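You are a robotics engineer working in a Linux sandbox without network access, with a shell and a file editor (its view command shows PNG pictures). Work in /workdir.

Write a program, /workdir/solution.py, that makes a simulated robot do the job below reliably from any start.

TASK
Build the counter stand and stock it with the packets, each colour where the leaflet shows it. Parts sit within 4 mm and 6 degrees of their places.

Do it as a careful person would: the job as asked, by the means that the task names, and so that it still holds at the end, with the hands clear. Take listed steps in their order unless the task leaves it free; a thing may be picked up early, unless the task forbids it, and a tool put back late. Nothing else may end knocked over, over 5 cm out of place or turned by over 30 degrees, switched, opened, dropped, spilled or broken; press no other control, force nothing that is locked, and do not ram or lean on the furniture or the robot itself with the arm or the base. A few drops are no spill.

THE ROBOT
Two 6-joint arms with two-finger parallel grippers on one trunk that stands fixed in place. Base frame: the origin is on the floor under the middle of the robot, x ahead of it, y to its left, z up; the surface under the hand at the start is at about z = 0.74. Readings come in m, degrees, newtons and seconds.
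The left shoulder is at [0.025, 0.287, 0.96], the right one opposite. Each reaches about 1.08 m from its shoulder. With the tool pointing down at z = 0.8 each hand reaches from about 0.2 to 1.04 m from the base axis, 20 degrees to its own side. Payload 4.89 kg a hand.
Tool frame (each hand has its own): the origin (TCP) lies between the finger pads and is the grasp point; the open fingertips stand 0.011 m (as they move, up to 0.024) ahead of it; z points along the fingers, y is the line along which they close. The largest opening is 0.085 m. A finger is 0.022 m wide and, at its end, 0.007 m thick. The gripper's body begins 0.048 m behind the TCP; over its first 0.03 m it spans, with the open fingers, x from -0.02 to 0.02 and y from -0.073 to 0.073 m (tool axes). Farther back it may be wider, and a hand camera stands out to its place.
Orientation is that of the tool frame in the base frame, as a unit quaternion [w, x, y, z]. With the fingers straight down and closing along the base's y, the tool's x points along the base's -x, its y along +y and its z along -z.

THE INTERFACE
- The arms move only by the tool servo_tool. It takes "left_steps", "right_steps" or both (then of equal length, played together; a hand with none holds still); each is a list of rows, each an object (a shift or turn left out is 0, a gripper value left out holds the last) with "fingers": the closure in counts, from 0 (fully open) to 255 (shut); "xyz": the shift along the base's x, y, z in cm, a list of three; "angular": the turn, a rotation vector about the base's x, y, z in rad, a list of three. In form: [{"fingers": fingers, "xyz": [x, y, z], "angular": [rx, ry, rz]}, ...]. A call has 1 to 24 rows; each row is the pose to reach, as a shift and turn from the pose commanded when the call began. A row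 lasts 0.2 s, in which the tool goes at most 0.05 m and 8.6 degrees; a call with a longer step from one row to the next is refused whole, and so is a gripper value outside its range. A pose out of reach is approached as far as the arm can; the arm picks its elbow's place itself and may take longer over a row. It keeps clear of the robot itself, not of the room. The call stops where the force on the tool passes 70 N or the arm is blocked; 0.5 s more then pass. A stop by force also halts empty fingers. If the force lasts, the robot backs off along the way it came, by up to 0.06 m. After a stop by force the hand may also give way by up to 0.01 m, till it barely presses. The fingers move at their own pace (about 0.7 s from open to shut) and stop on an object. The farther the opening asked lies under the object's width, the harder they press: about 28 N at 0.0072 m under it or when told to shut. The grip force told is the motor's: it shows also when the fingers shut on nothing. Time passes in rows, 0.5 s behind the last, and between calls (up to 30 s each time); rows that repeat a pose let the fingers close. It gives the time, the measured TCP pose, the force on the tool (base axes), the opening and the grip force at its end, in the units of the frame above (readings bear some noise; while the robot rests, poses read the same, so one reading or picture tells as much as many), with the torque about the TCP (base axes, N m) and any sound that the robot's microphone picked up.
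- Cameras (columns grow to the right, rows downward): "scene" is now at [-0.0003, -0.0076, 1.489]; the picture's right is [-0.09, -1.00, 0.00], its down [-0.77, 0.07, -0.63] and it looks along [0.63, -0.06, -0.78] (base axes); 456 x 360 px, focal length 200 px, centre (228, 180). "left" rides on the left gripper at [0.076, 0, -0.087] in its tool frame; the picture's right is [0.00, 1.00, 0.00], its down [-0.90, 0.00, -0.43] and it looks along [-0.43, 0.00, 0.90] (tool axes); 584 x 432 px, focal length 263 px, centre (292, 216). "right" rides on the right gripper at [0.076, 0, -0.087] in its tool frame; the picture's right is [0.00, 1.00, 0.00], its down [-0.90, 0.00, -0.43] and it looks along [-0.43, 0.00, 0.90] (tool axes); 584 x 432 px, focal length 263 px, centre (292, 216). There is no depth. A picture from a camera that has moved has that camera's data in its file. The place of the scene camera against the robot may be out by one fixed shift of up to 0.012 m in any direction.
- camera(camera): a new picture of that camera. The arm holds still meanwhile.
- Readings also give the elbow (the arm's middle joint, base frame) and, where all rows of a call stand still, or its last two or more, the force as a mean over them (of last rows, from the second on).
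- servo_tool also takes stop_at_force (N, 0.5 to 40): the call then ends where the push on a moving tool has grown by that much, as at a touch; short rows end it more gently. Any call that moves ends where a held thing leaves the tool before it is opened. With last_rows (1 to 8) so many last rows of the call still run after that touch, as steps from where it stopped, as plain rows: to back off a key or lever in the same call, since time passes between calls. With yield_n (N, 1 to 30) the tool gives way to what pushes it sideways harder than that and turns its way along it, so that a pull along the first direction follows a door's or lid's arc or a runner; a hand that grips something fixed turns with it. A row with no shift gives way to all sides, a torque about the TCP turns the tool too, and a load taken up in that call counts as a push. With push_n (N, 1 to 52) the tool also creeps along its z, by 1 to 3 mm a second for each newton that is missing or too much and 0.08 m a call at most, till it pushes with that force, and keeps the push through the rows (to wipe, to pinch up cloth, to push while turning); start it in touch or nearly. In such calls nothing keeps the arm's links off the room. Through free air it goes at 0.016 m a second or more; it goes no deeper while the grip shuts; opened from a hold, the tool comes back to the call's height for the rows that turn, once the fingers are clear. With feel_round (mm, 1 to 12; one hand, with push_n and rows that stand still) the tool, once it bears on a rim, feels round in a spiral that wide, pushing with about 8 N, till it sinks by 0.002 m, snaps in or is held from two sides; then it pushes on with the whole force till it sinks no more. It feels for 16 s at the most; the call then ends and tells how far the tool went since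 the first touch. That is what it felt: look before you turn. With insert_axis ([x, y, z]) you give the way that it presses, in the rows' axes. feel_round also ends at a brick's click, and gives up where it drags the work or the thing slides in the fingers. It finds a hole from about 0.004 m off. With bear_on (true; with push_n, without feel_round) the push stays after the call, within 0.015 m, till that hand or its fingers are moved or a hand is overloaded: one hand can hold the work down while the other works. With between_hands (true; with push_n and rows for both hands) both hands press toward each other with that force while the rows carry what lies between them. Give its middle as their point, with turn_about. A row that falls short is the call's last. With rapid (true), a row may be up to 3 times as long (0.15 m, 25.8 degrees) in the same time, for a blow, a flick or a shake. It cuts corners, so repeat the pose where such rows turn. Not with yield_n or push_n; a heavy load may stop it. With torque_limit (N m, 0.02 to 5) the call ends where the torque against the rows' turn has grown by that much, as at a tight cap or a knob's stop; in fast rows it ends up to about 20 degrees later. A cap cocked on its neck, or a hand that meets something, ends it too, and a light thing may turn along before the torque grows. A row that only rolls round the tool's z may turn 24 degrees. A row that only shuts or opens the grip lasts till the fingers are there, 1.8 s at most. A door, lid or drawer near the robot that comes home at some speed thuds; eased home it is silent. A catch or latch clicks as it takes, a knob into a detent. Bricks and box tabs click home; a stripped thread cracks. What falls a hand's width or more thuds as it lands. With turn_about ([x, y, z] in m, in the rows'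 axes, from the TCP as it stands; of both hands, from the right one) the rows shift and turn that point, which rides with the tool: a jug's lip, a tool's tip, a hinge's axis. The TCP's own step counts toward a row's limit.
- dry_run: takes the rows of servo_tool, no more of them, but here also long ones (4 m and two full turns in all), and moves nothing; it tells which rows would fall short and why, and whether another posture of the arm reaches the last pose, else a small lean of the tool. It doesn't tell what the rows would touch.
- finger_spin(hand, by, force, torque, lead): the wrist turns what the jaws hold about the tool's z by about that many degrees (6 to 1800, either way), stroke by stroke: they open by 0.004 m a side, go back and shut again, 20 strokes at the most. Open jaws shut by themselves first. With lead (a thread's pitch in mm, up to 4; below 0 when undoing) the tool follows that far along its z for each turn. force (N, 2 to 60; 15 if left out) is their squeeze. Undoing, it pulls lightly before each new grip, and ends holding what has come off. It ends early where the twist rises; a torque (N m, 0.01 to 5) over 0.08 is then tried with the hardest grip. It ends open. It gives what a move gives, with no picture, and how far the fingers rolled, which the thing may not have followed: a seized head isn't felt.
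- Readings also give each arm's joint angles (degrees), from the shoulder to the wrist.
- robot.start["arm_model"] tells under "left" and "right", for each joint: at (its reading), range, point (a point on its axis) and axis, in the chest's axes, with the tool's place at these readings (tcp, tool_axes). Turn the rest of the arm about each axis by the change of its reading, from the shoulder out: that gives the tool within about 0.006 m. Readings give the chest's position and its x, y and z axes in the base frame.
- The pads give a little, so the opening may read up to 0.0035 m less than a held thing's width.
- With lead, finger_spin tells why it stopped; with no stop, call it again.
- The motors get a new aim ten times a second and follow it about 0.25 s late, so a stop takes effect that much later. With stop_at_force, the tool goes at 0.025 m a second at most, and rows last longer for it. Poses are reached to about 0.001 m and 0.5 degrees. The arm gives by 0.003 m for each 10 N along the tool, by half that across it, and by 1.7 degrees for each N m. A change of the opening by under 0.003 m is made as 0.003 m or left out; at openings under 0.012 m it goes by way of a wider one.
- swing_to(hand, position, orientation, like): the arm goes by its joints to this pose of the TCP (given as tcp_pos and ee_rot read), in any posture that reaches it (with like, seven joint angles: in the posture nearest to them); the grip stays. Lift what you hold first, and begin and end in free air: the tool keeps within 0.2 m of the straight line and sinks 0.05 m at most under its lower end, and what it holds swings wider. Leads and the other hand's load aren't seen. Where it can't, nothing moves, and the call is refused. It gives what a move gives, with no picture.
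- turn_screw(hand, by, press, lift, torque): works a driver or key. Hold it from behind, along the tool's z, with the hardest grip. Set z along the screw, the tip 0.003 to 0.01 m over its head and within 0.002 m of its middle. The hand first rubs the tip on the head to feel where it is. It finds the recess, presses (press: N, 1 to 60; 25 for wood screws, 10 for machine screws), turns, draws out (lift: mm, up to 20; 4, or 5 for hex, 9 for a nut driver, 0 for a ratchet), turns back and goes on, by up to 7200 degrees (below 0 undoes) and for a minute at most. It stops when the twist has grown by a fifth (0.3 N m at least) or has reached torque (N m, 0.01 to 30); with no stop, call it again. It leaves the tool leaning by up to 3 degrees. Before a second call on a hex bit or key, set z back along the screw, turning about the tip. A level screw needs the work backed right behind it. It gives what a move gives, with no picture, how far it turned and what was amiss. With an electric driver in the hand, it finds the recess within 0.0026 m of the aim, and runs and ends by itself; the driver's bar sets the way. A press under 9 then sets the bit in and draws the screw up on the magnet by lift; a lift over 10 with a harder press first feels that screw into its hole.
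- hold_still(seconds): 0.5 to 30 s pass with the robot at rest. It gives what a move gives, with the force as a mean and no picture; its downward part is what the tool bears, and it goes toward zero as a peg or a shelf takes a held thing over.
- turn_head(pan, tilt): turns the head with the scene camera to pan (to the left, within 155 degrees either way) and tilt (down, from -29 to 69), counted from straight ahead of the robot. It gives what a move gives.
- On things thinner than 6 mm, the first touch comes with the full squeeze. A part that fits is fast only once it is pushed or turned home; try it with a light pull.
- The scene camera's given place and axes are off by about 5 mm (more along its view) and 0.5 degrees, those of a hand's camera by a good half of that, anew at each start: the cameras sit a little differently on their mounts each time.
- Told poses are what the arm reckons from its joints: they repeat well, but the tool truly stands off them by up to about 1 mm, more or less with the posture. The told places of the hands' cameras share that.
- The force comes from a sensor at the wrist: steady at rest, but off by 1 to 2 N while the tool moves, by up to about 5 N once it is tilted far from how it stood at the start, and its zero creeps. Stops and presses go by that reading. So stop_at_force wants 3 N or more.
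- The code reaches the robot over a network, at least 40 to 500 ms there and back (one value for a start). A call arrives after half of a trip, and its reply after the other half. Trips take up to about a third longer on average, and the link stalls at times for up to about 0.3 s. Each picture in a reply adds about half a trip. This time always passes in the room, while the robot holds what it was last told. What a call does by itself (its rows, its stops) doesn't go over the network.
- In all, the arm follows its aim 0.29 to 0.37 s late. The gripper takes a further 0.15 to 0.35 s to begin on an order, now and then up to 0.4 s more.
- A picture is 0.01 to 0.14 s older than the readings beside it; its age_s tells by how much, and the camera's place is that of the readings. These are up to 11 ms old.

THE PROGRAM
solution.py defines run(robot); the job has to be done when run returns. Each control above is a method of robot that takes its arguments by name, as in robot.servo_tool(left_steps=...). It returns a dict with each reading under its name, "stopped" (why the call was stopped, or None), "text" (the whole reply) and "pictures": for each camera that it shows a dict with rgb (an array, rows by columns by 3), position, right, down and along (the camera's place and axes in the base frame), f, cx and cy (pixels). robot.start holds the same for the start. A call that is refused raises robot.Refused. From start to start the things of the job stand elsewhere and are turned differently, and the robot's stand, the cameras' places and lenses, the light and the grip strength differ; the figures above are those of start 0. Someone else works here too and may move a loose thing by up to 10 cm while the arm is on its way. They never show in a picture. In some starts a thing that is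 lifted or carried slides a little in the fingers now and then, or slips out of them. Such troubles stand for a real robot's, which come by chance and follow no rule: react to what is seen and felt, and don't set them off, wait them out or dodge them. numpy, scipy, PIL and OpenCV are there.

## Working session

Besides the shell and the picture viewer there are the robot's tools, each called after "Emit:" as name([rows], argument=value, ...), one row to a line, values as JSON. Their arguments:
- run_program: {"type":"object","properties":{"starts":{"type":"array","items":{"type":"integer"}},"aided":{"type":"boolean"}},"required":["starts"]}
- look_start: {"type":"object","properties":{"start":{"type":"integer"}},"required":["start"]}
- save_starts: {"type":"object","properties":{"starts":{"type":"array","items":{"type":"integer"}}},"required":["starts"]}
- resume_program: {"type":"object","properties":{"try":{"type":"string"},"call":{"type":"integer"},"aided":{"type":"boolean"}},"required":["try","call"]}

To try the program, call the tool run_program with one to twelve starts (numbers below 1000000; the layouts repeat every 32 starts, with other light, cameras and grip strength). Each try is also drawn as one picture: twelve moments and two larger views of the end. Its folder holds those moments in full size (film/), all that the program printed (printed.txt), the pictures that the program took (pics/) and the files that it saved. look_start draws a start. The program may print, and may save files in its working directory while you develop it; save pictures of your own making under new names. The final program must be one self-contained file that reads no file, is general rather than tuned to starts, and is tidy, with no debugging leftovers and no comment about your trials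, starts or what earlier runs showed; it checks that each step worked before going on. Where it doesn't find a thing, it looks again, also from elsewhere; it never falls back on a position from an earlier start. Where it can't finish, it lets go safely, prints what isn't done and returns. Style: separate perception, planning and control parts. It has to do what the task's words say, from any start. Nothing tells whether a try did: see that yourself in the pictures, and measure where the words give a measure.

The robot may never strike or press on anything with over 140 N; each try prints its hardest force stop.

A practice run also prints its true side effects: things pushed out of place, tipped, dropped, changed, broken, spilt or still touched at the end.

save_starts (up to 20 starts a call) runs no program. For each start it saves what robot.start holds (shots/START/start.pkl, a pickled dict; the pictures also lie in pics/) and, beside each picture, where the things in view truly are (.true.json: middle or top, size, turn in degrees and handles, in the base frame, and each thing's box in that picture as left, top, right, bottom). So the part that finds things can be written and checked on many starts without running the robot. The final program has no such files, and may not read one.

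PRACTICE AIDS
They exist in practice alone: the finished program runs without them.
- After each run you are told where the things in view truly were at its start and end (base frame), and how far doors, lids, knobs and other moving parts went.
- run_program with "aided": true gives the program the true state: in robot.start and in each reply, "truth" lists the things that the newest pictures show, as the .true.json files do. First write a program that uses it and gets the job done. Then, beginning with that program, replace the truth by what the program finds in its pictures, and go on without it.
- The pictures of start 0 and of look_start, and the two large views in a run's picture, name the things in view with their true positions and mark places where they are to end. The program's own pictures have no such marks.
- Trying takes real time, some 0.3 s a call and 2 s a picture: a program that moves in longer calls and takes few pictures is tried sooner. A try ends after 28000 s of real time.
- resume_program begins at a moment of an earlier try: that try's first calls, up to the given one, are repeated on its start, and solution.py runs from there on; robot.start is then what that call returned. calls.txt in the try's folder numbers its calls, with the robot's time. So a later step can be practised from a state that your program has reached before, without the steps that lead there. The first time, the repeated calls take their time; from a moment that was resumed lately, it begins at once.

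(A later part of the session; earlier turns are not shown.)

```bash
cd /workdir/dev; cat p3_fit.py; cat devlib.py t_ex.py
```

```text
# =====================================================================================
# The gripper's outline, in the tool frame.
# =====================================================================================

def tip_of(opening):
    """How far the fingertips stand ahead of the TCP at this opening."""
    return float(np.interp(opening, [0, 0.02, 0.04, 0.06, 0.085], [0.024, 0.0235, 0.0215, 0.018, 0.011]))


def gripper_hulls(opening):
    """Corners of convex pieces that cover what a hand's camera sees of its own gripper."""
    half, tip = opening / 2, tip_of(opening)
    hulls = [list(product((-0.02, 0.02), (-0.024, 0.024), (-0.07, -0.048)))]
    for side in (-1, 1):
        def corners(depth, across, along):
            return list(product((-depth, depth), side * np.array(across), along))
        end = corners(0.011, (half, half + 0.007), [tip])
        back = corners(0.011, (half, half + 0.013), [tip - 0.007])
        root = corners(0.011, (half, half + 0.013), [tip - 0.036])
        joint = corners(0.014, (half + 0.002, half + 0.032), (tip - 0.046, tip - 0.052))
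        links = (corners(0.019, (half, half + 0.012), [tip - 0.052]) + corners(0.019, (0.006, 0.02), [-0.076])
                 + corners(0.016, [0.064 + 0.12 * opening], [-0.06 - 0.33 * opening]))
        hulls += [end + back + root, root + joint, joint + links]
    return [np.array(corners) for corners in hulls]


@cache
def gripper_spheres(opening):
    """Rows of x, y, z and radius that fill the gripper and its camera."""
    half, tip = opening / 2 / MM, tip_of(opening) / MM
    knuckle, crank = np.array([half + 22, tip - 53]), np.array([56 + 0.12 * half, -63 - 0.52 * half])
    finger = [(x, half + 3.5, tip - 3.5, 3.5) for x in (-7.8, 0, 7.8)]
    finger += [(x, half + 6.5, tip - back, 6.5) for x in (-5, 5) for back in (13, 23, 33)]
    finger += [(x, *spot) for x in (-5, 5) for spot in ((half + 9, tip - 46, 9), (*knuckle, 12))]
    finger += [(0, *(knuckle + share * (crank - knuckle)), 17) for share in (0.5, 1)]
    finger += [(x, half / 2 + 10, tip / 2 - 62, 10) for x in (-10, 10)] + [(0, 12, -68, 20), (0, 22, -90, 24)]
    body = [(0, 0, z, 41) for z in (-130, -170, -210)]
    body += [(85, 0, -98, 24), (55, 0, -114, 12), (-43, 0, -96, 22), (-43, 0, -110, 22)]
    return np.concatenate([finger, np.array(finger) * [1, -1, 1, 1], body]) * MM


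# =====================================================================================
# Perception, first part: pictures, and fitting the parts' edges to them.
# =====================================================================================

MOUNT = shift(0.0763, 0, -0.0866) @ turn("y", -25.49) @ turn("z", 90)


class Camera:
    """A camera, how it truly sits against the place that the robot tells, and its colour cast."""

    def __init__(self, name):
        self.name, self.error, self.gain = name, np.eye(4), None

    def balanced(self, image):
        """The image without the cast, which the first picture of the table top, the greenest wide area, tells."""
        if self.gain is None:
            both = np.stack(hues(cv2.blur(image, (7, 7))), -1)
            greenness = (both[..., 1] - both[..., 0]) * (np.abs(both - TABLE_HUES).max(-1) < 0.14) * (image[..., 1] > 60)
            level = np.percentile(greenness, 97)
            if level < 0.16:
                return image
            red, yellow = TABLE_HUES - np.median(both[greenness > level - 0.07], axis=0)
            self.gain = np.exp([red, 0, -yellow]).astype(np.float32)
        return image * self.gain


class View:
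    """One picture. From a hand, it comes with both tools' poses, its own opening and the other arm."""

    def __init__(self, camera, picture, tools=None, opening=None, other_arm=()):
        self.camera, self.tools = camera, dict(tools or {})
        self.told = shift(*picture["position"])
        axes = np.array([picture["right"], picture["down"], picture["along"]]).T
        self.told[:3, :3] = Rotation.from_matrix(axes).as_matrix()
        self.focal, self.centre = picture["f"], np.array([picture["cx"], picture["cy"]]) - 0.5
        self.image = camera.balanced(cv2.GaussianBlur(picture["rgb"].astype(np.float32), (0, 0), 0.6))
        self.free = np.ones(self.image.shape[:2], np.uint8)
        self._tinted = {}
        if tools:
            tool = self.told @ inverse(MOUNT)
            tool[:3, 3] = tools[camera.name][:3, 3]
            self.tools[camera.name], self.told = tool, tool @ MOUNT
            self._mask_robot(tool, opening, other_arm)

    @property
    def pose(self):
        return self.told @ self.camera.error

    def pixels(self, local):
        return self.focal * local[..., :2] / np.maximum(local[..., 2:], 1e-3) + self.centre

    def project(self, points):
        return self.pixels(apply(inverse(self.pose), points))

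    def sample(self, pixels):
        grid = np.asarray(pixels, np.float32)
        return cv2.remap(self.image, grid[..., 0], grid[..., 1], cv2.INTER_LINEAR)

    def tinted(self, tint):
        if tint not in self._tinted:
            self._tinted[tint] = tint(self.image).astype(np.float32)
        return self._tinted[tint]

    def flattened(self, image, frame, cells, step, free=None):
        """The image laid on a grid in the frame's x-y plane (rows along x), and where it shows."""
        plane = (inverse(self.pose) @ frame)[:3][:, [1, 0, 3]] * [step, step, 1]
        lens = np.array([[self.focal, 0, self.centre[0]], [0, self.focal, self.centre[1]], [0, 0, 1]])
        flat, shown = (cv2.warpPerspective(picture, lens @ plane, (int(cells[1]), int(cells[0])),
                                           flags=cv2.INTER_LINEAR | cv2.WARP_INVERSE_MAP)
                       for picture in (image, self.free if free is None else free))
        depth = np.add.outer(plane[2, 1] * np.arange(cells[0]), plane[2, 0] * np.arange(cells[1]))
        return flat, (shown > 0) & (depth + plane[2, 2] > 0.03)

    def shows(self, pixels):
        columns, rows = np.round(np.clip(pixels, -9, 9999)).astype(int).T
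        height, width = self.free.shape
        inside = (columns > 3) & (columns < width - 4) & (rows > 3) & (rows < height - 4)
        return inside & (self.free[rows.clip(0, height - 1), columns.clip(0, width - 1)] > 0)

    def free_of(self, bodies):
        """The pixels that show neither the robot nor these bodies."""
        free = self.free.copy()
        for body in bodies:
            for corners in body.shape.blocks:
                self._blank(free, apply(body.pose_with(self.tools), lattice(*corners, 0.07)))
        return free

    def _blank(self, mask, points):
        local = apply(inverse(self.pose), points)
        pixels = self.pixels(local[local[:, 2] > 0])
        if len(pixels) > 2:
            cv2.fillConvexPoly(mask, cv2.convexHull(np.round(pixels.clip(-3e4, 3e4)).astype(np.int32)), 0)

    def _mask_robot(self, tool, opening, other_arm):
        for corners in gripper_hulls(opening):
            self._blank(self.free, apply(tool, corners))
        for *centre, radius in other_arm:
            local = apply(inverse(self.pose), centre)
            if local[2] > 0.4 * np.linalg.norm(local):
                size = self.focal * radius * np.linalg.norm(local) / local[2] ** 2
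                cv2.circle(self.free, self.pixels(local).round().astype(int).tolist(), round(size), 0, -1)
        self.free = cv2.erode(self.free, np.ones((7, 7), np.uint8))


@dataclass(eq=False)
class Body:
    """A thing and its pose: in the robot's frame, on another body, or in the named hand's tool frame.

    Of a lost one, the pose is the last one known.
    """
    shape: Shape
    pose: np.ndarray
    parent: "Body" = None
    holder: str = None
    lost: bool = False
    seen: int = 0
    matched: float = 0.0

    def pose_with(self, tools):
        if self.holder is not None:
            return tools[self.holder] @ self.pose
        return self.pose if self.parent is None else self.parent.pose @ self.pose

    @property
    def merit(self):
        """How much the last fit spoke for the pose."""
        return self.seen * (self.matched - 0.4)

    @property
    def lying(self):
        """The pose in the robot's frame, of a body that isn't held."""
        return self.pose_with({})

    @property
    def centre(self):
        return apply(self.lying, self.shape.middle)

    def free(self, tools=None):
        """Takes the body off its parent or out of its hand, where it is."""
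        self.pose, self.parent, self.holder = self.pose_with(tools), None, None


def hidden(points, eye, bodies, tools):
    """Which points the bodies hide from the eye."""
    result = np.zeros(len(points), bool)
    for body in bodies if len(points) else ():
        to_body = inverse(body.pose_with(tools))
        start = apply(to_body, points)
        way = apply(to_body, eye) - start
        way = np.where(np.abs(way) < 1e-9, 1e-9, way)[:, None, :]
        low = (body.shape.opaque[:, 0] + 1e-4 - start[:, None, :]) / way
        high = (body.shape.opaque[:, 1] - 1e-4 - start[:, None, :]) / way
        enter, leave = np.minimum(low, high).max(2), np.maximum(low, high).min(2)
        result |= ((leave > enter) & (leave > 0.002) & (enter < 1)).any(1)
    return result


@dataclass
class EdgeMatch:
    points: np.ndarray
    normals: np.ndarray
    targets: np.ndarray
    weights: np.ndarray


def visible_edges(body, view, others):
    """The body's edge samples in view: points, their pixels and the outward image normals.

    An outline doesn't show against a body of the same colour behind it.
    """
    pose = body.pose_with(view.tools)
    to_camera = inverse(view.pose) @ pose
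    points, tangents, outward = body.shape.edges(inverse(to_camera)[:3, 3], pose[2, :3])
    local = apply(to_camera, points)
    pixels = view.pixels(local)
    along = view.pixels(apply(to_camera, points + MM * tangents)) - pixels
    away = view.pixels(apply(to_camera, points + MM * outward)) - pixels
    normals = unit(along[:, ::-1] * [1, -1])
    normals *= np.sign((normals * away).sum(1))[:, None]
    keep = (local[:, 2] > 0.03) & view.shows(pixels)
    keep &= np.linalg.norm(along, axis=1) > 0.25 * MM * view.focal / np.maximum(local[:, 2], 0.03)
    bodies = [body] + [other for other in others if other is not body]
    keep[keep] = ~hidden(apply(pose, points[keep]), view.pose[:3, 3], bodies, view.tools)
    if body.shape.tint is CRIMSON:
        alike, spots = [other for other in bodies[1:] if other.shape.tint is CRIMSON], apply(pose, points[keep])
        keep[keep] = ~hidden(spots, 2 * spots - view.pose[:3, 3], alike, view.tools)
    return points[keep], pixels[keep], normals[keep]


def match_edges(body, view, others, reach):
    """Looks across each edge sample, up to reach pixels, for the edge in the picture."""
    points, pixels, normals = visible_edges(body, view, others)
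    if not len(points):
        return None
    offsets = np.arange(-reach - 1.5, reach + 1.51, 0.5)
    colours = view.sample(pixels[:, None, :] + offsets[None, :, None] * normals[:, None, :])
    fall = body.shape.edge_strength(points, colours)
    before, here, after = fall[:, :-2], fall[:, 1:-1], fall[:, 2:]
    places = offsets[2:-2]
    merit = np.where((here >= before) & (here > after), here, 0) / (1 + (places / reach) ** 2)
    best = merit.argmax(1)
    rows = np.arange(len(points))
    a, b, c = before[rows, best], here[rows, best], after[rows, best]
    place = places[best] + 0.25 * (c - a) / np.maximum(2 * b - a - c, 1e-3)
    strength = np.where(merit[rows, best] > 0, b, 0)
    weights = np.clip((strength - 2.5) / 8.0, 0, 1)
    return EdgeMatch(points, normals, pixels + np.clip(place, -reach, reach)[:, None] * normals, weights)


def edge_errors(match, body, view):
    """Pixel errors across the edges, and how twists of the body, its parent and the camera change them."""
    to_camera = inverse(view.pose) @ body.pose_with(view.tools)
    local = apply(to_camera, match.points)
    errors = ((view.pixels(local) - match.targets) * match.normals).sum(1)
    depth = np.maximum(local[:, 2:], 0.01)
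    slope = view.focal / depth * np.c_[match.normals, -(match.normals * local[:, :2]).sum(1) / depth[:, 0]]
    own = slope @ to_camera[:3, :3]
    above = own @ body.pose[:3, :3].T
    return errors, {body: np.c_[own, np.cross(match.points, own)],
                    body.parent: np.c_[above, np.cross(apply(body.pose, match.points), above)],
                    view.camera: -np.c_[slope, np.cross(local, slope)]}


def sigmas(x=0.0, y=0.0, z=0.0, roll=0.0, pitch=0.0, yaw=0.0):
    """How far (mm, degrees) a pose may be from its guess, along and about its own axes."""
    return np.r_[np.array([x, y, z]) * MM, np.radians([roll, pitch, yaw])]


ROUGH = sigmas(2.5, 2.5, 2.5, 0.4, 0.4, 0.4)
STEADY = sigmas(0.4, 0.4, 0.4, 0.08, 0.08, 0.08)
SCATTER = np.random.default_rng(0).normal(size=(40, 6))


def fit(freedoms, views, others=(), reaches=(7, 5, 3, 2, 2), cameras=(), sway=STEADY, anchor=None):
    """Fits the poses of bodies, and the errors of cameras, to the edges in the views.

    freedoms maps each body to its sigmas; sway is how far the told pose of each view but the
    anchor may be out. Each body is left with the count of its samples in view and the share
    of them that met an edge.
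    """
    bodies = list(freedoms)
    everything = bodies + [other for other in others if other not in freedoms]
    column = {thing: slice(6 * i, 6 * i + 6) for i, thing in enumerate(bodies + list(cameras) + list(views))}
    prior = np.concatenate([freedoms[body] for body in bodies] + [sigmas(3, 3, 3, 0.5, 0.5, 0.5)] * len(cameras)
                           + [sway * (view is not anchor) for view in views])
    stiffness = 1 / np.maximum(prior, 1e-8) ** 2
    start = {body: body.pose for body in bodies} | {camera: camera.error for camera in cameras}
    told = {view: view.told for view in views}
    state = np.zeros(len(prior))
    for reach in reaches:
        matches = [(body, view, match_edges(body, view, everything, reach)) for view in views for body in bodies]
        for _ in range(3):
            normal, slope = np.diag(stiffness), stiffness * state
            tally = {body: np.zeros(2) for body in bodies}
            for body, view, match in (entry for entry in matches if entry[2] is not None):
                errors, changes = edge_errors(match, body, view)
                changes[view] = changes[view.camera]
                things = [thing for thing in changes if thing in column]
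                places = np.r_[tuple(column[thing] for thing in things)]
                rows = np.hstack([changes[thing] for thing in things])
                weights = match.weights / (1 + (errors / (0.25 * reach)) ** 2)
                normal[np.ix_(places, places)] += rows.T @ (rows * weights[:, None])
                slope[places] += rows.T @ (errors * weights)
                tally[body] += len(errors), ((np.abs(errors) < 1.2) & (match.weights > 0.15)).sum()
            state = state - np.linalg.solve(normal, slope)
            for body in bodies:
                body.pose = start[body] @ twist(state[column[body]])
            for camera in cameras:
                camera.error = start[camera] @ twist(state[column[camera]])
            for view in views:
                view.told = told[view] @ twist(state[column[view]])
    for view in views:
        view.told = told[view]
    for body in bodies:
        body.seen, body.matched = int(tally[body][0]), tally[body][1] / max(tally[body][0], 1)


def fit_best(body, guesses, play, views, others, least_match=0.0, **options):
    """Fits one body; if much of it meets no edge, again from the guesses, and keeps a clearly better outcome."""
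    def outcome(pose):
        body.pose = pose
        fit({body: play}, views, others, **options)
        return body.merit, body.pose, body.seen, body.matched

    best = outcome(body.pose)
    if body.seen > 20 and body.matched < 0.8:
        rival = max(map(outcome, guesses), key=lambda result: result[0])
        if rival[0] > best[0] + 0.12 * best[2] and rival[3] > least_match:
            best = rival
    _, body.pose, body.seen, body.matched = best


def fit_widely(body, play, views, others, **options):
    """Fits a body that may be well off its pose; a held one may have slid along the pads and swung between them."""
    if body.holder is not None and body.shape not in PACKETS:
        fit_best(body, twist(sigmas(10, 0, 10, 0, 15) * SCATTER) @ body.pose, play, views, others, 0.65, **options)
    else:
        fit_best(body, body.pose @ twist(2 * play * SCATTER), play, views, others, **options)


def fit_tumbled(body, views, others):
    """Fits a body whose pose is but roughly known, from guesses scattered about the best one so far."""
    middle = shift(*body.shape.middle)
    spans = (body.shape.skin - body.shape.middle).var(0)
    play = np.r_[1, 1, 1, 0.8 / np.sqrt(spans.sum() - spans)]
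    for spread, scatter in ((0.012, SCATTER), (0.012, -SCATTER), (0.007, SCATTER)):
        guesses = body.pose @ middle @ twist(spread * play * scatter) @ inverse(middle)
        fit_best(body, guesses, 0.005 * play, views, others, sway=ROUGH)


def play_in_grip(body):
    """The sigmas of a held body: it may slide along the pads and turn about the closing axis."""
    closing = np.abs(body.pose[1, :3]) > 0.7
    slide = np.where(closing, 0.6, (5, 5, 1) if body.shape in (POST, *PACKETS) else 5)
    return sigmas(*slide, *np.where(closing, 5, 0.6) * (body.shape not in PACKETS))


def play_at_rest(body):
    """The sigmas of a body that has been measured where it lies: it may be a little off sideways."""
    vertical = np.abs(body.pose[2, :3]) > 0.7
    return sigmas(*np.where(vertical, 0.1, 2), *np.where(vertical, 1, 0.2) * (body.shape not in PACKETS))


def play_in_seat(body):
    """The sigmas of a body that has just been let go in its place."""
    if body.shape in PACKETS:
        return sigmas(3, 3, 3)
    return sigmas(1, 1, 1.5, 1, 1, 1 if body.shape.period else 0)
import pickle,glob,sys,os,json,time
_src=''.join(open(f).read() for f in sorted(glob.glob('/workdir/dev/p[0-9]_*.py')))
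open('/tmp/allsrc.py','w').write(_src)
exec(compile(_src,'/tmp/allsrc.py','exec'))
np.set_printoptions(precision=2,suppress=True,linewidth=170)
M0=shift(0.0763,0,-0.0866); M0[:3,:3]=Rotation.from_matrix([[0,-0.90264,-0.4304],[1,0,0],[0,-0.4304,0.90264]]).as_matrix()
def mmdeg(T):
    v=untwist(T); return np.r_[v[:3]*1000,np.degrees(v[3:])]
def oldview(f,cam):
    d=pickle.load(open(f,'rb')); v=View(cam,d); return View(cam,d,v.told@inverse(MOUNT),0.0852)
def draw(view,bodies,sc=2.0,rot=True,crop=None,mask=True):
    im=np.clip(view.image,0,255).astype(np.uint8)[:,:,::-1].copy()
    if mask:
        c,_=cv2.findContours(view.free,cv2.RETR_LIST,cv2.CHAIN_APPROX_NONE); cv2.drawContours(im,c,-1,(255,120,0),1)
    im=cv2.resize(im,None,fx=sc,fy=sc,interpolation=cv2.INTER_CUBIC)
    for b in bodies:
        if b.shape.tint is None: continue
        m=match_edges(b,view,bodies,2)
        if m is None: continue
        e,_=edge_errors(m,b,view); px=view.project(apply(b.pose_with(view.tools),m.points))
        for p,ee,w in zip(px,e,m.weights):
            cv2.circle(im,tuple(np.round(((p+0.5)*sc-0.5)*16).astype(int)),12,(0,255,0) if abs(ee)<1.2 and w>.15 else (255,0,255),-1,cv2.LINE_AA,4)
    if crop is not None:
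        c=((view.project(np.array(crop[0]))+.5)*sc).astype(int); h=int(crop[1]*sc)
        im=cv2.copyMakeBorder(im,h,h,h,h,0)[max(c[1],0):max(c[1],0)+2*h,max(c[0],0):max(c[0],0)+2*h]
    return np.ascontiguousarray(im[::-1,::-1]) if rot else im
def sheet(ims,out='/workdir/dev/a.png',c=None):
    n=len(ims); c=c or (1 if n==1 else (2 if n<=4 else 3 if n<=9 else 4))
    h=max(i.shape[0] for i in ims); w=max(i.shape[1] for i in ims)
    M=np.zeros((h*((n+c-1)//c),w*c,3),np.uint8)
    for i,im in enumerate(ims): M[i//c*h:i//c*h+im.shape[0],i%c*w:i%c*w+im.shape[1]]=im
    cv2.imwrite(out,M)
def ortho(view,T,x0,x1,y0,y1,sc=4,grid=10):
    """picture rectified on the plane z=0 of T, mm; right=+x, up=+y"""
    xs=np.arange(x0,x1,1/sc); ys=np.arange(y1,y0,-1/sc); X,Y=np.meshgrid(xs,ys)
    P=np.stack([X,Y,0*X],-1)*MM
    im=np.clip(view.sample(view.project(apply(T,P))),0,255).astype(np.uint8)[:,:,::-1].copy()
    for x in range(int(np.ceil(x0/grid))*grid,int(x1),grid):
        u=int((x-x0)*sc); cv2.line(im,(u,0),(u,8),(0,255,255),1)
        if x%(2*grid)==0: cv2.putText(im,str(x),(u-10,20),0,0.35,(0,255,255))
        for y in range(int(np.ceil(y0/grid))*grid,int(y1),grid): cv2.circle(im,(u,int((y1-y)*sc)),1,(255,255,0),-1)
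    for y in range(int(np.ceil(y0/grid))*grid,int(y1),grid):
        if y%(2*grid)==0: cv2.putText(im,str(y),(2,int((y1-y)*sc)+4),0,0.35,(0,255,255))
    return im
def edge_report(body,views,others=(),sways=None,reach=3,minn=8):
    """3D offset of each straight model edge"""
    acc={}
    for v in views:
        m=match_edges(body,v,list(others)+[body],reach)
        if m is None: continue
        e,J=edge_errors(m,body,v); jb=J[body]
        cr=body.shape.creases
        for p,ee,j,w in zip(m.points,e,jb,m.weights):
            if w<.3: continue
            d=np.abs(cr[:,0]-p).sum(1) if len(cr) else np.array([1]); k=d.argmin()
            if d[k]>1e-7: continue
            t=cr[k,1]; ax=np.abs(t).argmax()
            if np.abs(t[ax])<0.99999: continue
            o=[i for i in range(3) if i!=ax]
            acc.setdefault(('xyz'[o[0]],round(p[o[0]]*1000,1),'xyz'[o[1]],round(p[o[1]]*1000,1)),[]).append((j[o[0]]*MM,j[o[1]]*MM,-ee))
    for k in sorted(acc):
        A=np.array(acc[k])
        if len(A)<minn: continue
        w=np.ones(len(A))
        for it in range(6):
            N=A[:,:2].T@(A[:,:2]*w[:,None])+np.eye(2)*0.3; s=np.linalg.solve(N,A[:,:2].T@(A[:,2]*w)); w=1/(1+((A[:,:2]@s-A[:,2])/.5)**2)
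        sd=np.sqrt(np.diag(np.linalg.inv(N)))*.5
        print('%s=%6.1f -> %7.2f (%.2f)  %s=%6.1f -> %7.2f (%.2f) n=%d'%(k[0],k[1],k[1]+s[0],sd[0],k[2],k[3],k[3]+s[1],sd[1],len(A)))
def loadviews(run,idx=None,cams=None):
    d=glob.glob('/workdir/runs/%03d_*'%run)[0] if isinstance(run,int) else (run if '/' in run else '/workdir/runs/%s_start%s'%tuple(run.split(':')))
    cams=cams or {'left':Camera('left'),'right':Camera('right')}; out={}
    for f in sorted(glob.glob(d+'/v[0-9][0-9][0-9]_*.pkl')):
        i=int(os.path.basename(f)[1:4])
        if idx is not None and i not in idx: continue
        q=pickle.load(open(f,'rb')); v=View(cams[q['name']],q['p'],q.get('tools') or {q['name']:q['tool']},q['opening'],q.get('other',())); v.truth=q['truth']; v.number=i; v.raw=q['p']['rgb']; v.error=q['error']; v.q=q; out[i]=v
        cams[q['name']].error=q['error']
    return out,cams
def bodies_at(v):
    out=[]
    for d in v.q['bodies']:
        sh=d['shape'][0]; sh=globals()[sh] if isinstance(sh,str) else {p.name:p for p in PACKETS}.get(d.get('colour')) or next((h for h in HOLDERS.values() if h.blocks.shape==np.shape(sh) and np.allclose(h.blocks,sh)),None) or Shape('x',solids=sh)
        b=Body(sh,d['pose'],out[0] if d['parent'] else None,d['holder']); b.place=d['place']; b.colour=d.get('colour'); out.append(b)
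    return out
def raw(v,sc=1.0,rot=True):
    im=cv2.resize(v.raw[:,:,::-1].copy(),None,fx=sc,fy=sc,interpolation=cv2.INTER_CUBIC if sc>1 else cv2.INTER_AREA)
    im=np.ascontiguousarray(im[::-1,::-1]) if rot else im
    cv2.putText(im,str(v.number),(3,14),0,.5,(0,255,255)); return im
def truth_bodies(things):
    out={k:[] for k in ('base','side','shelf','post','header','packet')}
    for t in {(t['name'],tuple(t['centre'])):t for t in things}.values():
        n=t['name']; c=t['centre']; z=t.get('foot_top_z',[0.744])[0]
        if n=='stand base': out.setdefault('base',[]).append(Body(BASE,upright(c[0],c[1],0.74,t['yaw']+90)))
        if n=='stepped side': out.setdefault('side',[]).append(Body(SIDE,upright(c[0],c[1],z,t['yaw']+90)))
        if n=='pocket shelf': out.setdefault('shelf',[]).append(Body(SHELF,upright(c[0],c[1],z,t['yaw']+90)))
        if n=='sign post': out.setdefault('post',[]).append(Body(POST,upright(c[0],c[1],z,0)))
        if n=='header sign': out.setdefault('header',[]).append(Body(HEADER,upright(c[0],c[1],z,t['yaw']+90)))
        if n=='shop packet': out.setdefault('packet',[]).append(t)
    return out
def start_truth(s):
    return [t for c in ('scene','left','right') for t in json.load(open(f'/workdir/shots/{s%32}/pics/000_{c}.true.json'))['things']]
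class FakeRobot:
    def __init__(s,n): s.start=pickle.load(open(f'/workdir/shots/{n%32}/start.pkl','rb'))
def world_at(run,i):
    """scene and crew as they were at view i"""
    V,cams=loadviews(run,[i]); v=V[i]; B=bodies_at(v)
    scene=Scene(); crew=Crew(FakeRobot(int(run.split(':')[1])),scene); scene.corner=v.q['corner']; scene.base=B[0]
    byname={p.name:p for p in ASSEMBLY}
    for b in B[1:]:
        if b.shape.tint is None:
            scene.fixtures.append(b)
            if b.shape is LEAFLET: scene.leaflet=b
            if b.shape is PACKET_TRAY: scene.packet_tray=b
        elif b.place:
            pl=byname.get(b.place) or next(p for p in pockets([[b.shape]*3]*3) if p.name==b.place)
            scene.mounted[pl]=b
        else: scene.loose.append(b)
    for h in crew.hands:
        T=v.q['tools'][h.name]; x,y,z,w=Rotation.from_matrix(T[:3,:3]).as_quat()
        h.readings[h.name+'_tcp_pos']=T[:3,3].tolist(); h.readings[h.name+'_ee_rot']=[w,x,y,z]; h.aim=T
        h.load=next((b for b in scene.loose if b.holder==h.name),None)
    return scene,crew,v
def desc(m):
    t=m.grasp.tool; return '%s h%.0f t%.0f c%.0f'%('L' if m.arm.shoulder[1]>0 else 'R',yaw_of(t@DOWN),lean_of(t@DOWN),m.grasp.cost)
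def xyzy(T): return '(%.1f %.1f %.1f yaw %.1f lean %.1f)'%(*(T[:3,3]*1000),yaw_of(T if T[2,2]>-0.01 else T@DOWN),lean_of(T if T[2,2]>-0.01 else T@DOWN))
def why(space_bodies,spheres):
    r=sorted((round(Space([b],{}).clearance(spheres)*1000,1),b.shape.name) for b in space_bodies); return r[:3]
def show(*specs,sc=1.0,c=None,dr=True):
    ims=[]
    for run,idx in specs:
        V,_=loadviews(run,idx)
        for i in idx:
            im=draw(V[i],bodies_at(V[i]),sc,mask=False) if dr else raw(V[i],sc)
            cv2.putText(im,'%s %d'%(run,i),(3,14),0,.5,(0,255,255)); ims.append(im)
    sheet(ims,c=c)
exec(open('/workdir/dev/devlib.py').read())
import re
rows=[]
for d in sorted(sum((glob.glob('/workdir/runs/%s*/log.txt'%p) for p in sys.argv[1:]),[])):
    run=d.split('/')[3].replace('_start',':'); L=open(d).read().split('\n')
    for i,l in enumerate(L):
        m=re.search(r"find (\w+) packet \[(\d+), (\d+)\] \['\((\S+) (\S+) (\S+) ",l)
        if not m or m[1]!='white': continue
        try: V,_=loadviews(run,[int(m[2]),int(m[3])])
        except Exception: continue
        vs=list(V.values()); sh=PACKETS[1]
        b=Body(sh,shift(*[float(m[k])/1000 for k in (4,5,6)]))
        fit_widely(b,sigmas(2,2,2),vs,(),reaches=(5,4,3,2))
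        T=[t for v in vs for t in v.truth or [] if t['name']=='shop packet']
        err=min([np.linalg.norm(b.centre-t['centre']) for t in T] or [1])*1000
        n=good=0
        for v in vs:
            mm=match_edges(b,v,[b],2)
            if mm is None: continue
            e,_=edge_errors(mm,b,v); px=v.project(apply(b.pose,mm.points))
            g=v.sample(px[:,None,:]+np.array([-1.5,0,1.5])[None,:,None]*mm.normals[:,None,:])[...,1].min(1)
            ok=(np.abs(e)<1.2)&(mm.weights>.15); use=ok|(g<245); n+=use.sum(); good+=ok.sum()
        corner=b.centre[:2]-.03; lk=sticker_likeness(sh,vs,[v.free for v in vs],shift(*corner,b.pose[2,3]+STICKER_HEIGHT),(31,31))[12:19,12:19].max()
        rows.append((err>8,round(b.matched,2),round(good/max(n,1),2),int(n),round(float(lk),2),round(err,1),run,m[2]))
R=sorted(rows)
print(len(R)); 
for r in [r for r in R if not r[0]][:22]: print(*r)
print('lowest likeness',sorted(r[4] for r in R if not r[0])[:12]); print('lowest new',sorted(r[2] for r in R if not r[0])[:12])
for r in [r for r in R if r[0]][::-1][:30]: print(*r)
```

```bash
cd /workdir/dev; cat p2_shapes.py; cat dbg.py e0.py e_drop.py e_post.py
```

```text
# =====================================================================================
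# The parts. Each frame has z up and, in the finished stand, x pointing to the back.
# =====================================================================================

def hues(colours):
    """ln(red / green) and ln(green / blue)."""
    r, g, b = np.moveaxis(np.log(np.maximum(colours, 0) + 6), -1, 0)
    return r - g, g - b


@dataclass(frozen=True)
class Tint:
    """A kind of colour: the ranges of both hues, its darkest level, and the level from which it bleaches."""
    red: tuple
    yellow: tuple
    darkest: float = 30
    bleached: float = 999

    def __call__(self, colours):
        """How well each colour fits, from 0 to 1."""
        share = np.clip((colours.max(-1) - self.darkest) / 15, 0, 1)
        for value, (low, high) in zip(hues(colours), (self.red, self.yellow)):
            share = share * np.clip(0.5 + np.minimum(value - low, high - value) / 0.05, 0, 1)
        return np.maximum(share, np.clip((colours.min(-1) - self.bleached) / 10, 0, 1))


WOOD = Tint((-0.02, 0.45), (0.25, 0.9))
CREAM = Tint((0.0, 0.15), (0.085, 0.24), darkest=70, bleached=222)
CRIMSON = Tint((0.36, 1.3), (-0.36, 0.1))
PINK = Tint((0.42, 1.4), (-0.65, -0.17))
GREEN = Tint((-1.3, -0.3), (0.22, 0.9))
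WHITE = Tint((-0.06, 0.09), (-0.05, 0.15), darkest=70, bleached=222)
PURPLE = Tint((0.2, 0.5), (-0.65, -0.3))
TABLE_GREEN = Tint((-0.25, -0.1), (0.08, 0.24))
TABLE_HUES = np.array([-0.147, 0.145])

WOOD_LIGHT = np.array([1.0, 0.0, -0.5])
CREAM_LIGHT = np.array([0.15, 0.3, 0.55])


def block(x0, x1, y0, y1, z0, z1):
    """A box given in mm, as its lowest and highest corner in m."""
    return np.sort(np.array([[x0, y0, z0], [x1, y1, z1]], float), axis=0) * MM


def within(points, boxes, margin=0.0):
    if not len(boxes):
        return np.zeros(len(points), bool)
    spots = points[:, None, :]
    return ((spots > boxes[:, 0] - margin) & (spots < boxes[:, 1] + margin)).all(2).any(1)


def lattice(low, high, step):
    """Points that fill a box, corners included, at most a step apart."""
    counts = np.ceil((high - low) / step).astype(int) + 1
    return np.array(list(product(*(np.linspace(a, b, n) for a, b, n in zip(low, high, counts)))))


class Shape:
    """Boxes, holes and upright cylinders of one tint, with sample points along their edges.

    With light, the upper face at each edge is brighter, in that mix of the colour channels,
    than what lies beside it. Without, only the outline counts. Boxes of film show no edges
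    and hide nothing. The shape is the same after a turn of period degrees about z.
    """

    def __init__(self, name, tint=None, solids=(), holes=(), rods=(), rings=(), film=(), light=None, period=360):
        self.name, self.tint, self.light, self.period = name, tint, light, period
        self.solids = np.array(solids).reshape(-1, 2, 3)
        self.holes = np.array(holes).reshape(-1, 2, 3)
        self.rods = np.array(rods, float).reshape(-1, 5) * MM
        self.opaque = np.concatenate([self.solids, self._rod_boxes(0.7)])
        self.blocks = np.concatenate([self.solids, self._rod_boxes(0.9), np.reshape(film, (-1, 2, 3))])
        self.bounds = np.array([self.blocks[:, 0].min(0), self.blocks[:, 1].max(0)])
        self.middle = self.bounds.mean(0)
        if tint is not None:
            samples = self._creases() + [sample for ring in rings for sample in self._ring(*ring)]
            self.creases = np.array(samples).reshape(-1, 4, 3)
            self.skin = np.concatenate([lattice(*corners, 0.012) for corners in self.blocks])

    def _rod_boxes(self, share):
        return np.reshape([[[x - share * r, y - share * r, z0], [x + share * r, y + share * r, z1]]
                           for x, y, r, z0, z1 in self.rods], (-1, 2, 3))

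    def _filled(self, points):
        return within(points, self.solids) & ~within(points, self.holes)

    def _creases(self):
        """(point, tangent, face normal, face normal) along every outer edge of the boxes."""
        axes, samples = np.eye(3), {}
        signs = list(product((-1, 1), repeat=2))
        for corners, along in product(np.concatenate([self.solids, self.holes]), range(3)):
            a, b = [k for k in (2, 1, 0) if k != along]
            low, high = corners[:, along]
            count = round(2.5 * np.sqrt((high - low) / MM))
            for i, j in product((0, 1), repeat=2):
                points = np.zeros((count, 3))
                points[:, along] = low + (high - low) * (np.arange(count) + 2) / (count + 3)
                points[:, a], points[:, b] = corners[i, a], corners[j, b]
                filled = np.array([self._filled(points + 1e-4 * (s * axes[a] + t * axes[b]))
                                   for s, t in signs]).T
                for point, quadrants in zip(points, filled):
                    if quadrants.sum() == 1:
                        s, t = signs[quadrants.argmax()]
                        key = (along, *np.round(point / 2e-4))
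                        samples[key] = point, axes[along], -s * axes[a], -t * axes[b]
        return list(samples.values())

    @staticmethod
    def _ring(x, y, z, radius, outward):
        angles = np.linspace(0, 2 * np.pi, max(12, round(4 * radius)), endpoint=False)
        rays = np.c_[np.cos(angles), np.sin(angles), np.zeros(len(angles))]
        return [((np.array([x, y, z]) + radius * ray) * MM, np.cross(UP, ray), UP, outward * ray)
                for ray in rays]

    def edges(self, eye, up):
        """Points, tangents and outward directions of the edges that face the eye."""
        points, tangents, first, second = self.creases.transpose(1, 0, 2)
        sight = unit(eye - points)
        facing = (sight * first).sum(1), (sight * second).sum(1)
        both = (facing[0] > 0.03) & (facing[1] > 0.03)
        leads = np.where(both, first @ up > second @ up, facing[0] > facing[1])
        lit = (np.maximum(first @ up, second @ up) > 0.7) & (np.where(leads, *facing) > 0.2)
        keep = np.where(both, lit & (self.light is not None), np.maximum(*facing) > 0.12)
        groups = [(points[keep], tangents[keep], np.where(leads[:, None], second, first)[keep])]
        for x, y, radius, z0, z1 in self.rods:
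            heights = np.arange(z0 + 0.002, z1 - 0.001, 0.003)
            to_eye = np.array([eye[0] - x, eye[1] - y, 0.0])
            distance = np.linalg.norm(to_eye)
            near = radius / max(distance, radius)
            for side in (-1, 1) if near < 0.35 else ():
                ray = (near * to_eye + side * np.sqrt(1 - near ** 2) * np.cross(UP, to_eye)) / distance
                line = np.array([x, y, 0.0]) + radius * ray + heights[:, None] * UP
                groups.append((line, np.tile(UP, (len(line), 1)), np.tile(ray, (len(line), 1))))
        return [np.concatenate(column) for column in zip(*groups)]

    def edge_strength(self, points, colours):
        """How strongly each row of colours, taken half a pixel apart, steps off the shape."""
        steps = colours[:, :-2] - colours[:, 2:]
        if self.light is not None:
            return dot(steps, self.light(points).reshape(-1, 1, 3))
        share = np.pad(self.tint(colours), ((0, 0), (3, 3)), mode="edge")
        gate = share[:, :-8] * (1 if len(self.rods) else 1 - share[:, 8:])
        return 0.7 * np.linalg.norm(steps, axis=2) * cv2.dilate(gate.astype(np.float32), np.ones((1, 5)))


class Packet(Shape):
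    """A ring biscuit in clear film, with a round sticker that is brighter than the rest in that mix."""

    def __init__(self, colour, tint, mix):
        self.mix = np.array(mix)
        super().__init__(f"{colour} packet", tint, rings=[(0, 0, 17, 13, 1)], light=lambda _: self.mix, period=90,
                         film=[block(-30, 30, -29, 29, 6.5, 10.5), block(-15, 15, -15, 15, 0, 17)])


class PalePacket(Packet):
    """Its sticker may look lighter or darker than the biscuit, or the same; so the biscuit's outline counts too."""

    def edges(self, eye, up):
        _, tangents, _, rays = self.creases.transpose(1, 0, 2)
        hubs = 0.0108 * rays + 0.0085 * UP
        sight = unit(eye - hubs)
        outward = unit(rays * sight[:, 2:] - UP * dot(rays, sight)[:, None]) * np.sign(eye[2])
        outline = hubs + 0.0082 * outward, np.cross(sight, outward), outward
        return [np.concatenate(column) for column in zip(super().edges(eye, up), outline)]

    def edge_strength(self, points, colours):
        return 0.5 * np.linalg.norm(colours[:, :-2] - colours[:, 2:], axis=2)


def pocket_row(x, bottom, floor, top):
    walls = block(x - 37, x + 37, -107, 107, bottom, top)
    return walls, [block(x - 33, x + 33, y - 33, y + 33, floor, top) for y in (-70, 0, 70)]


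def base_shape():
    walls, pockets = pocket_row(-94, 12, 13, 24)
    slots = [block(-27.55, 73.55, y - 3.55, y + 3.55, 0, 12.6) for y in (-117, 117)]
    return Shape("base", WOOD, [block(-135, 135, -133, 133, 0, 12.6), walls], pockets + slots,
                 rods=[(119.6, y, 12, 13, 41.5) for y in (-85, 85)],
                 rings=[(119.6, y, 41.5, r, s) for y in (-85, 85) for r, s in ((12, 1), (6.6, -1))],
                 light=lambda p: np.where((p[:, 2:] > 0.014) & (p[:, :1] < 0), CREAM_LIGHT, WOOD_LIGHT))


def shelf_shape():
    walls, pockets = pocket_row(0, 0, 5, 15)
    ears = [block(-20, 20, 107 * s, 127 * s, 0, 12) for s in (-1, 1)]
    slots = [block(-10.8, 10.8, 113.2 * s, 120.8 * s, 0, 12) for s in (-1, 1)]
    return Shape("shelf", CREAM, [walls] + ears, pockets + slots,
                 light=lambda _: CREAM_LIGHT, period=180)


BASE, SHELF = base_shape(), shelf_shape()
BASE_RIMS = Shape("rims", solids=[block(-135, 135, 116 * s, 134 * s, 0, 13) for s in (-1, 1)])
SIDE = Shape("side", CRIMSON, [block(-50, 50, -3, 3, 0, 11), block(-76, 2, -3, 3, 11, 46),
                               block(2, 76, -3, 3, 11, 81), block(-49, -29, -3, 3, 46, 60),
                               block(29, 49, -3, 3, 81, 95)])
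POST = Shape("post", WOOD, rods=[(0, 0, 6, 0, 115), (0, 0, 4, 115, 132)], rings=[(0, 0, 132, 3, 1)], period=0)
HEADER = Shape("header", CRIMSON, [block(-7, 7, -110, 110, 0, 60)], period=180)
PACKETS = (Packet("green", GREEN, (-1, 1, 0)), PalePacket("white", WHITE, (0.3, 0.4, 0.3)),
           Packet("pink", PINK, (0.7, -0.7, 0)))


def resting(shape, axis, *angles):
    """The shape's poses after these turns, resting on z = 0 with its middle over the origin."""
    poses = [turn(axis, angle) @ shift(*-shape.middle) for angle in angles]
    return [moved(pose, z=-apply(pose, shape.skin)[:, 2].min()) for pose in poses]


def look_alikes(shape):
    """The turns about its middle after which the shape is easily mistaken for itself."""
    turns = {BASE: [turn("z", angle) for angle in (90, 180, 270)]}
    turns |= dict.fromkeys((SHELF, POST, HEADER), [turn("x", 180)])
    return [shift(*shape.middle) @ turned @ shift(*-shape.middle) for turned in turns.get(shape, ())]


RESTS = {shape: resting(shape, "x", 0) for shape in (SHELF, *PACKETS)} | {
    SIDE: resting(SIDE, "x", 90, -90), POST: resting(POST, "x", 90),
    HEADER: resting(HEADER, "y", 0, 90, -90) + resting(HEADER, "x", 90, -90)}


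def tray_shape(x, y):
    rims = [block(s * x, s * (x - 6), -y, y, 0, 14) for s in (-1, 1)]
    rims += [block(-x, x, s * y, s * (y - 6), 0, 14) for s in (-1, 1)]
    return Shape("tray", solids=[block(-x, x, -y, y, 0, 3.5)] + rims)


TRAY_FLOOR = TABLE + 0.0037
PARTS_TRAY, PACKET_TRAY = tray_shape(154, 162), tray_shape(158, 134)
HOLDERS = {SIDE: Shape("rack", solids=[block(-57, 57, 4 * s, 10 * s, 0, 11) for s in (-1, 1)]),
           POST: Shape("holder", solids=[block(-13, 13, -13, 13, 0, 22)]),
           HEADER: Shape("holder", solids=[block(8 * s, 17 * s, -118, 118, 0, 10) for s in (-1, 1)])}
LEAFLET = Shape("leaflet", solids=[block(0, 120, -220, 220, 0, 305)])
UNKNOWN = Shape("things not yet seen", solids=[block(0, 800, 0, 1230, 0, 145), block(640, 800, 0, 600, 0, 280)])
ROOM = Shape("room", solids=[block(-30, 830, -30, 2200, -200, 0), block(790, 1000, -200, 2200, 0, 1200),
                             block(-400, 1000, -200, 10, 0, 1200)])
TRUNK = Shape("trunk", solids=[block(-300, 180, -600, 600, 0, 820), block(-20, 140, -500, 500, 820, 1030)])


@dataclass(frozen=True, eq=False)
class Place:
    """Where a part belongs on the base, how far it is slid down into its seat, and onto which parts."""
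    name: str
    shape: Shape
    pose: np.ndarray
    depth: float
    supports: tuple = ()

    def seats(self):
        """The part's poses on the base that all come to the same."""
        return [self.pose @ turn("z", angle) for angle in range(0, 360, self.shape.period or 30)]

    def seat_like(self, pose):
        return min(self.seats(), key=lambda seat: gap(seat, pose)[1])

    def holds(self, pose):
        """Whether a thing with this pose on the base is in the place."""
        offset = inverse(self.seat_like(pose)) @ pose
        if self.shape in PACKETS:
            return (np.abs(offset[:3, 3]) < (0.0055, 0.0055, 0.003)).all()
        straight = lean_of(offset) < 4 if self.shape is POST else gap(offset, np.eye(4))[1] < 3
        return straight and np.linalg.norm(offset[:3, 3]) < 0.0035


SIDES = tuple(Place(f"{name} side", SIDE, shift(0.023, y, 0.0016), 0.011)
              for name, y in (("right", -0.117), ("left", 0.117)))
SHELVES = tuple(Place(f"{name} shelf", SHELF, shift(x, 0, z), 0.014, SIDES)
                for name, x, z in (("lower", -0.016, 0.0476), ("upper", 0.062, 0.0826)))
POSTS = tuple(Place(f"{name} post", POST, shift(0.1196, y, 0.0126), 0.029)
              for name, y in (("right", -0.085), ("left", 0.085)))
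SIGN = Place("header", HEADER, shift(0.1196, 0, 0.1276), 0.018, POSTS)
ASSEMBLY = (*SIDES, *SHELVES, *POSTS, SIGN)


def pockets(rows):
    """The places of the packets, from the right, given their shapes in rows from the front and from the left."""
    levels = (("front", -0.094, 0.0126, 0.0114), ("middle", -0.016, 0.0526, 0.01), ("back", 0.062, 0.0876, 0.01))
    return [Place(f"{row[index].name} at the {level} {column}", row[index], shift(x, y, z), depth)
            for index, column, y in ((2, "right", -0.07), (1, "centre", 0), (0, "left", 0.07))
            for (level, x, z, depth), row in zip(levels, rows)]


# ---- development hooks
import pickle as _pk, time as _time, traceback as _tb
np.set_printoptions(precision=2,suppress=True,linewidth=200)
_n=[0]; _calls=[0]; _logf=open('log.txt','w'); _rd={}
def log(*a): print('%6.1f #%d'%(_rd.get('t',0),_calls[0]),*a,file=_logf,flush=True)
def mmdeg(T):
    v=untwist(T); return np.r_[v[:3]*1000,np.degrees(v[3:])]
def xyzy(T): return '(%.1f %.1f %.1f yaw %.1f lean %.1f)'%(*(T[:3,3]*1000),yaw_of(T if T[2,2]>-0.01 else T@DOWN),lean_of(T if T[2,2]>-0.01 else T@DOWN))
class _Robot:
    def __init__(s,r):
        s.r=r; s.start=dict(r.start); s.last=None; s.Refused=r.Refused
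        if 'arm_model' not in s.start: s.start['arm_model']=_AM
    def __getattr__(s,k):
        f=getattr(s.r,k)
        def g(**kw):
            _calls[0]+=1; s.last=f(**kw)
            if 't' in s.last: _rd['t']=s.last['t']
            return s.last
        return g
_ci=Crew.__init__
def _ci2(self,robot,scene): _ci(self,_Robot(robot),scene)
Crew.__init__=_ci2
def _bodies(scene):
    L=scene.bodies()
    names={id(b):k.name for k,b in scene.mounted.items()}
    return [dict(shape=[k for k,v in globals().items() if v is b.shape and k.isupper()] or [b.shape.blocks],pose=b.pose,parent=b.parent is not None,holder=b.holder,place=names.get(id(b)),colour=b.shape.name) for b in L]
_look=Crew.look
def _look2(self,hand):
    v=_look(self,hand); r=self.robot.last; o=self.other(hand)
    p=dict(r['pictures'][hand.name])
    _pk.dump(dict(p=p,name=hand.name,tools=self.tools,opening=hand.opening,other=o.arm.spheres(o.pose,o.opening),error=hand.camera.error,truth=r.get('truth'),t=_rd.get('t'),bodies=_bodies(self.scene),corner=self.scene.corner),open('v%03d_%s.pkl'%(_n[0],hand.name),'wb'))
    v.number=_n[0]; v.truth=r.get('truth'); log('   view',_n[0],hand.name); _n[0]+=1
    return v
Crew.look=_look2
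_play=Hand.play
def _play2(h,poses,fingers=None,**o):
    try: return _play(h,poses,fingers,**o)
    finally:
        extra=[l for l in h.readings['text'].split('\n') if not l.startswith(('t:','left_','right_','chest','head','left joints','right joints','truth'))]
        d=(h.pose[:3,3]-poses[-1][:3,3])*1000
        log(' ',h.name[0].upper(),len(poses),'f',fingers,o or '',xyzy(h.pose),'d',d,'F',np.array(h.readings[h.name+'_force']),*(['M',h.readings[h.name+'_ft_torque']] if o else []),'w %.1f'%(h.opening*1000),'g',h.readings[h.name+'_finger_force'],*extra)
Hand.play=_play2
_fit=fit; _quiet=[0]
def fit(fr,views,*a,**k):
    before={b:b.pose for b in fr}; t=_time.process_time(); _fit(fr,views,*a,**k)
    if _quiet[0]: return
    log('   fit',[getattr(v,'number','?') for v in views],'%.1fs'%(_time.process_time()-t),*[(c.name,mmdeg(c.error)) for c in k.get('cameras',())])
    for b in [b for b in fr if len(fr)<4 or b.holder or b.parent is None or b.matched<.6 and b.seen>20 or max(abs(mmdeg(inverse(before[b])@b.pose)))>.7 or b is list(fr)[-1]]: log('      ',b.shape.name,b.holder or '',xyzy(b.pose),'by',mmdeg(inverse(before[b])@b.pose),'seen',b.seen,'m %.2f'%b.matched)
_fp=find_parts
def find_parts(shape,G,play,views,*a,**k):
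    _quiet[0]+=1; t=_time.process_time()
    try: F=_fp(shape,G,play,views,*a,**k)
    finally: _quiet[0]-=1
    log('   find',shape.name,[getattr(v,'number','?') for v in views],'%.1fs'%(_time.process_time()-t),[(xyzy(b.pose),round(b.matched,2)) for b in F],'guesses',[round(float(g[0]),2) for g in G]); return F
_fw=fit_widely
def fit_widely(b,play,views,*a,**k):
    _quiet[0]+=1; t=_time.process_time(); p=b.pose
    try: _fw(b,play,views,*a,**k)
    finally: _quiet[0]-=1
    log('   wide',[getattr(v,'number','?') for v in views],'%.1fs'%(_time.process_time()-t),b.shape.name,b.holder or '',xyzy(b.pose),'by',mmdeg(inverse(p)@b.pose),'seen',b.seen,'m %.2f'%b.matched)
_ft=fit_tumbled
def fit_tumbled(b,views,*a,**k):
    _quiet[0]+=1; t=_time.process_time(); p=b.pose
    try: _ft(b,views,*a,**k)
    finally: _quiet[0]-=1
    log('   tumbled',[getattr(v,'number','?') for v in views],'%.1fs'%(_time.process_time()-t),b.shape.name,xyzy(b.pose),'seen',b.seen,'m %.2f'%b.matched)
def _trace(cls,*names):
    for n in names:
        def w(f,n):
            def g(*a,**k):
                log(n.upper(),*[getattr(x,'name',None) or getattr(getattr(x,'shape',None),'name','') for x in a[1:]])
                try: return f(*a,**k)
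                except Exception as e: log('  !!',n,repr(e)); raise
            return g
        setattr(cls,n,w(getattr(cls,n),n))
for _c in ('Survey','Builder','Stocker'):
    if _c in globals(): _trace(globals()[_c],*[n for n,f in vars(globals()[_c]).items() if callable(f) and not isinstance(f,staticmethod) and n[0]!='_' and n not in ('seats','ways','tool_for','watch','next_place','way_home','slides','stopover','adopt','unload','approach','furnish','look_out','plan','squeeze','measure','lower','let_go','confirm','choose','in_the_way','clear_away','locate','examine_part','examine_packet')])
_trace(Crew,'park','withdraw')
_print=print; _said=Counter()
def print(*a,**k):
    if 'file' in k: return _print(*a,**k)
    _said[str(a)[:70]]+=1
    if _said[str(a)[:70]]<3 and len(_said)<12 or str(a[0]).startswith(('Not done','The stand','Stopped')): _print('%.0f'%_rd.get('t',0),*a,**k)
    _print('%6.1f #%d PRINT'%(_rd.get('t',0),_calls[0]),*a,file=_logf,flush=True)
_fpk=find_packets
def find_packets(shape,views,*a,**k):
    F=_fpk(shape,views,*a,**k); log('   find',shape.name,[getattr(v,'number','?') for v in views],[xyzy(b.pose) for b in F[:5]]); return F
_fy=film_yaw
def film_yaw(b,vs):
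    y=_fy(b,vs); log('   film yaw',y); return y
_AM={'left': {'at': [14.87, 7.41, 0.0, 99.16, 106.62, 89.96, 14.88], 'range': [[-170.0, 170.0], [-95.0, 112.0], [0.0, 0.0], [2.0, 164.0], [-66.0, 273.0], [-170.0, 170.0], [-175.0, 175.0]], 'point': [[0.06, 0.42, 0.0], [0.0246, 0.2866, 0.0], [0.0246, 0.2866, 0.0], [0.1112, 0.3992, 0.4215], [0.4743, 0.3027, 0.3097], [0.4417, 0.18, 0.3097], [0.5385, 0.1542, 0.2098]], 'axis': [[0.0, 0.0, -1.0], [0.2566, 0.9665, 0.0], [0.0, 0.0, 0.0], [0.2566, 0.9665, 0.0], [-0.2566, -0.9665, 0.0], [0.9665, -0.2566, 0.001], [-0.0008, 0.0009, 1.0]], 'slides': [False, False, False, False, False, False, False], 'tcp': [0.5386, 0.1541, 0.0677], 'tool_axes': [[-1.0, -0.0001, -0.0008], [-0.0001, 1.0, -0.0009], [0.0008, -0.0009, -1.0]]}, 'right': {'at': [-13.54, 0.81, 0.0, 98.01, 98.82, 89.99, -13.55], 'range': [[-170.0, 170.0], [-95.0, 112.0], [0.0, 0.0], [2.0, 164.0], [-66.0, 273.0], [-170.0, 170.0], [-175.0, 175.0]], 'point': [[0.06, -0.42, 0.0], [0.0923, -0.2858, 0.0], [0.0923, -0.2858, 0.0], [0.0675, -0.4146, 0.425], [0.4441, -0.5053, 0.3648], [0.4738, -0.3818, 0.3648], [0.571, -0.4052, 0.2648]], 'axis': [[0.0, 0.0, 1.0], [0.2341, 0.9722, 0.0], [0.0, 0.0, 0.0], [0.2341, 0.9722, 0.0], [-0.2341, -0.9722, 0.0], [-0.9722, 0.2341, 0.0], [0.0, 0.0002, -1.0]], 'slides': [False, False, False, False, False, False, False], 'tcp': [0.571, -0.4051, 0.1228], 'tool_axes': [[-1.0, -0.0002, 0.0], [-0.0002, 1.0, 0.0002], [0.0, 0.0002, -1.0]]}}
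_cs=Survey.check_stand
def _cs2(self):
    _cs(self); log('   STAND',*['%s %d/%.2f %s;'%(p.name,b.seen,b.matched,mmdeg(inverse(p.seat_like(b.pose))@b.pose).round(1).tolist()) for p,b in self.scene.mounted.items()])
Survey.check_stand=_cs2


import random as _random
_D=dict(armed=False,rng=None,todo=None)
_PARTS,_PACKS=2,2
_lu=Builder.line_up
def _lu2(self,target,depth):
    if _D['rng'] is None:
        r=_D['rng']=_random.Random(str(self.crew.robot.start['left_tcp_pos'])+str(self.crew.robot.start['pictures']['scene']['rgb'].sum()))
        _D['todo']=set(r.sample(range(7),_PARTS))|set(r.sample(range(7,16),_PACKS))
    k=len(self.scene.mounted)
    if k in _D['todo']: _D['todo'].discard(k); _D['armed']=self.hand
    try: return _lu(self,target,depth)
    finally: _D['armed']=False
Builder.line_up=_lu2
def _servo(s,**kw):
    h=_D['armed']; key=h and h.name+'_steps'
    _calls[0]+=1
    if h and key in kw and len(kw[key])>7:
        _D['armed']=False; rows=kw[key]; k=_D['rng'].randrange(0,len(rows)-2)
        rows=[dict(r,**({'fingers':counts_for(h.opening+.02)} if i>=k else {})) for i,r in enumerate(rows[:k+4])]
        s.r.servo_tool(**{key:rows}); _calls[0]+=1
        s.last=s.r.servo_tool(**{key:[{'fingers':255 if h.load.shape not in PACKETS else 99}]}); s.last['stopped']='dropped on purpose'
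        log('DROP',h.load.shape.name)
    else: s.last=s.r.servo_tool(**kw)
    _rd['t']=s.last['t']
    return s.last
_Robot.servo_tool=_servo

import random as _random
_D=dict(armed=False,rng=None,todo=None)
_lu=Builder.line_up
def _lu2(self,target,depth):
    if _D['rng'] is None:
        r=_D['rng']=_random.Random(str(self.crew.robot.start['left_tcp_pos'])+str(self.crew.robot.start['pictures']['scene']['rgb'].sum()))
        _D['todo']={4,5}
    k=len(self.scene.mounted)
    if k in _D['todo']: _D['todo'].discard(k); _D['armed']=self.hand
    try: return _lu(self,target,depth)
    finally: _D['armed']=False
Builder.line_up=_lu2
def _servo(s,**kw):
    h=_D['armed']; key=h and h.name+'_steps'
    _calls[0]+=1
    if h and key in kw and len(kw[key])>7:
        _D['armed']=False; rows=kw[key]; k=_D['rng'].randrange(len(rows)//3,len(rows)-2)
        rows=[dict(r,**({'fingers':counts_for(h.opening+.02)} if i>=k else {})) for i,r in enumerate(rows[:k+4])]
        s.r.servo_tool(**{key:rows}); _calls[0]+=1
        s.last=s.r.servo_tool(**{key:[{'fingers':255 if h.load.shape not in PACKETS else 99}]}); s.last['stopped']='dropped on purpose'
        log('DROP',h.load.shape.name)
    else: s.last=s.r.servo_tool(**kw)
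    _rd['t']=s.last['t']
    return s.last
_Robot.servo_tool=_servo
def _enough(self): raise Setback('enough')
Survey.read_leaflet=_enough
```

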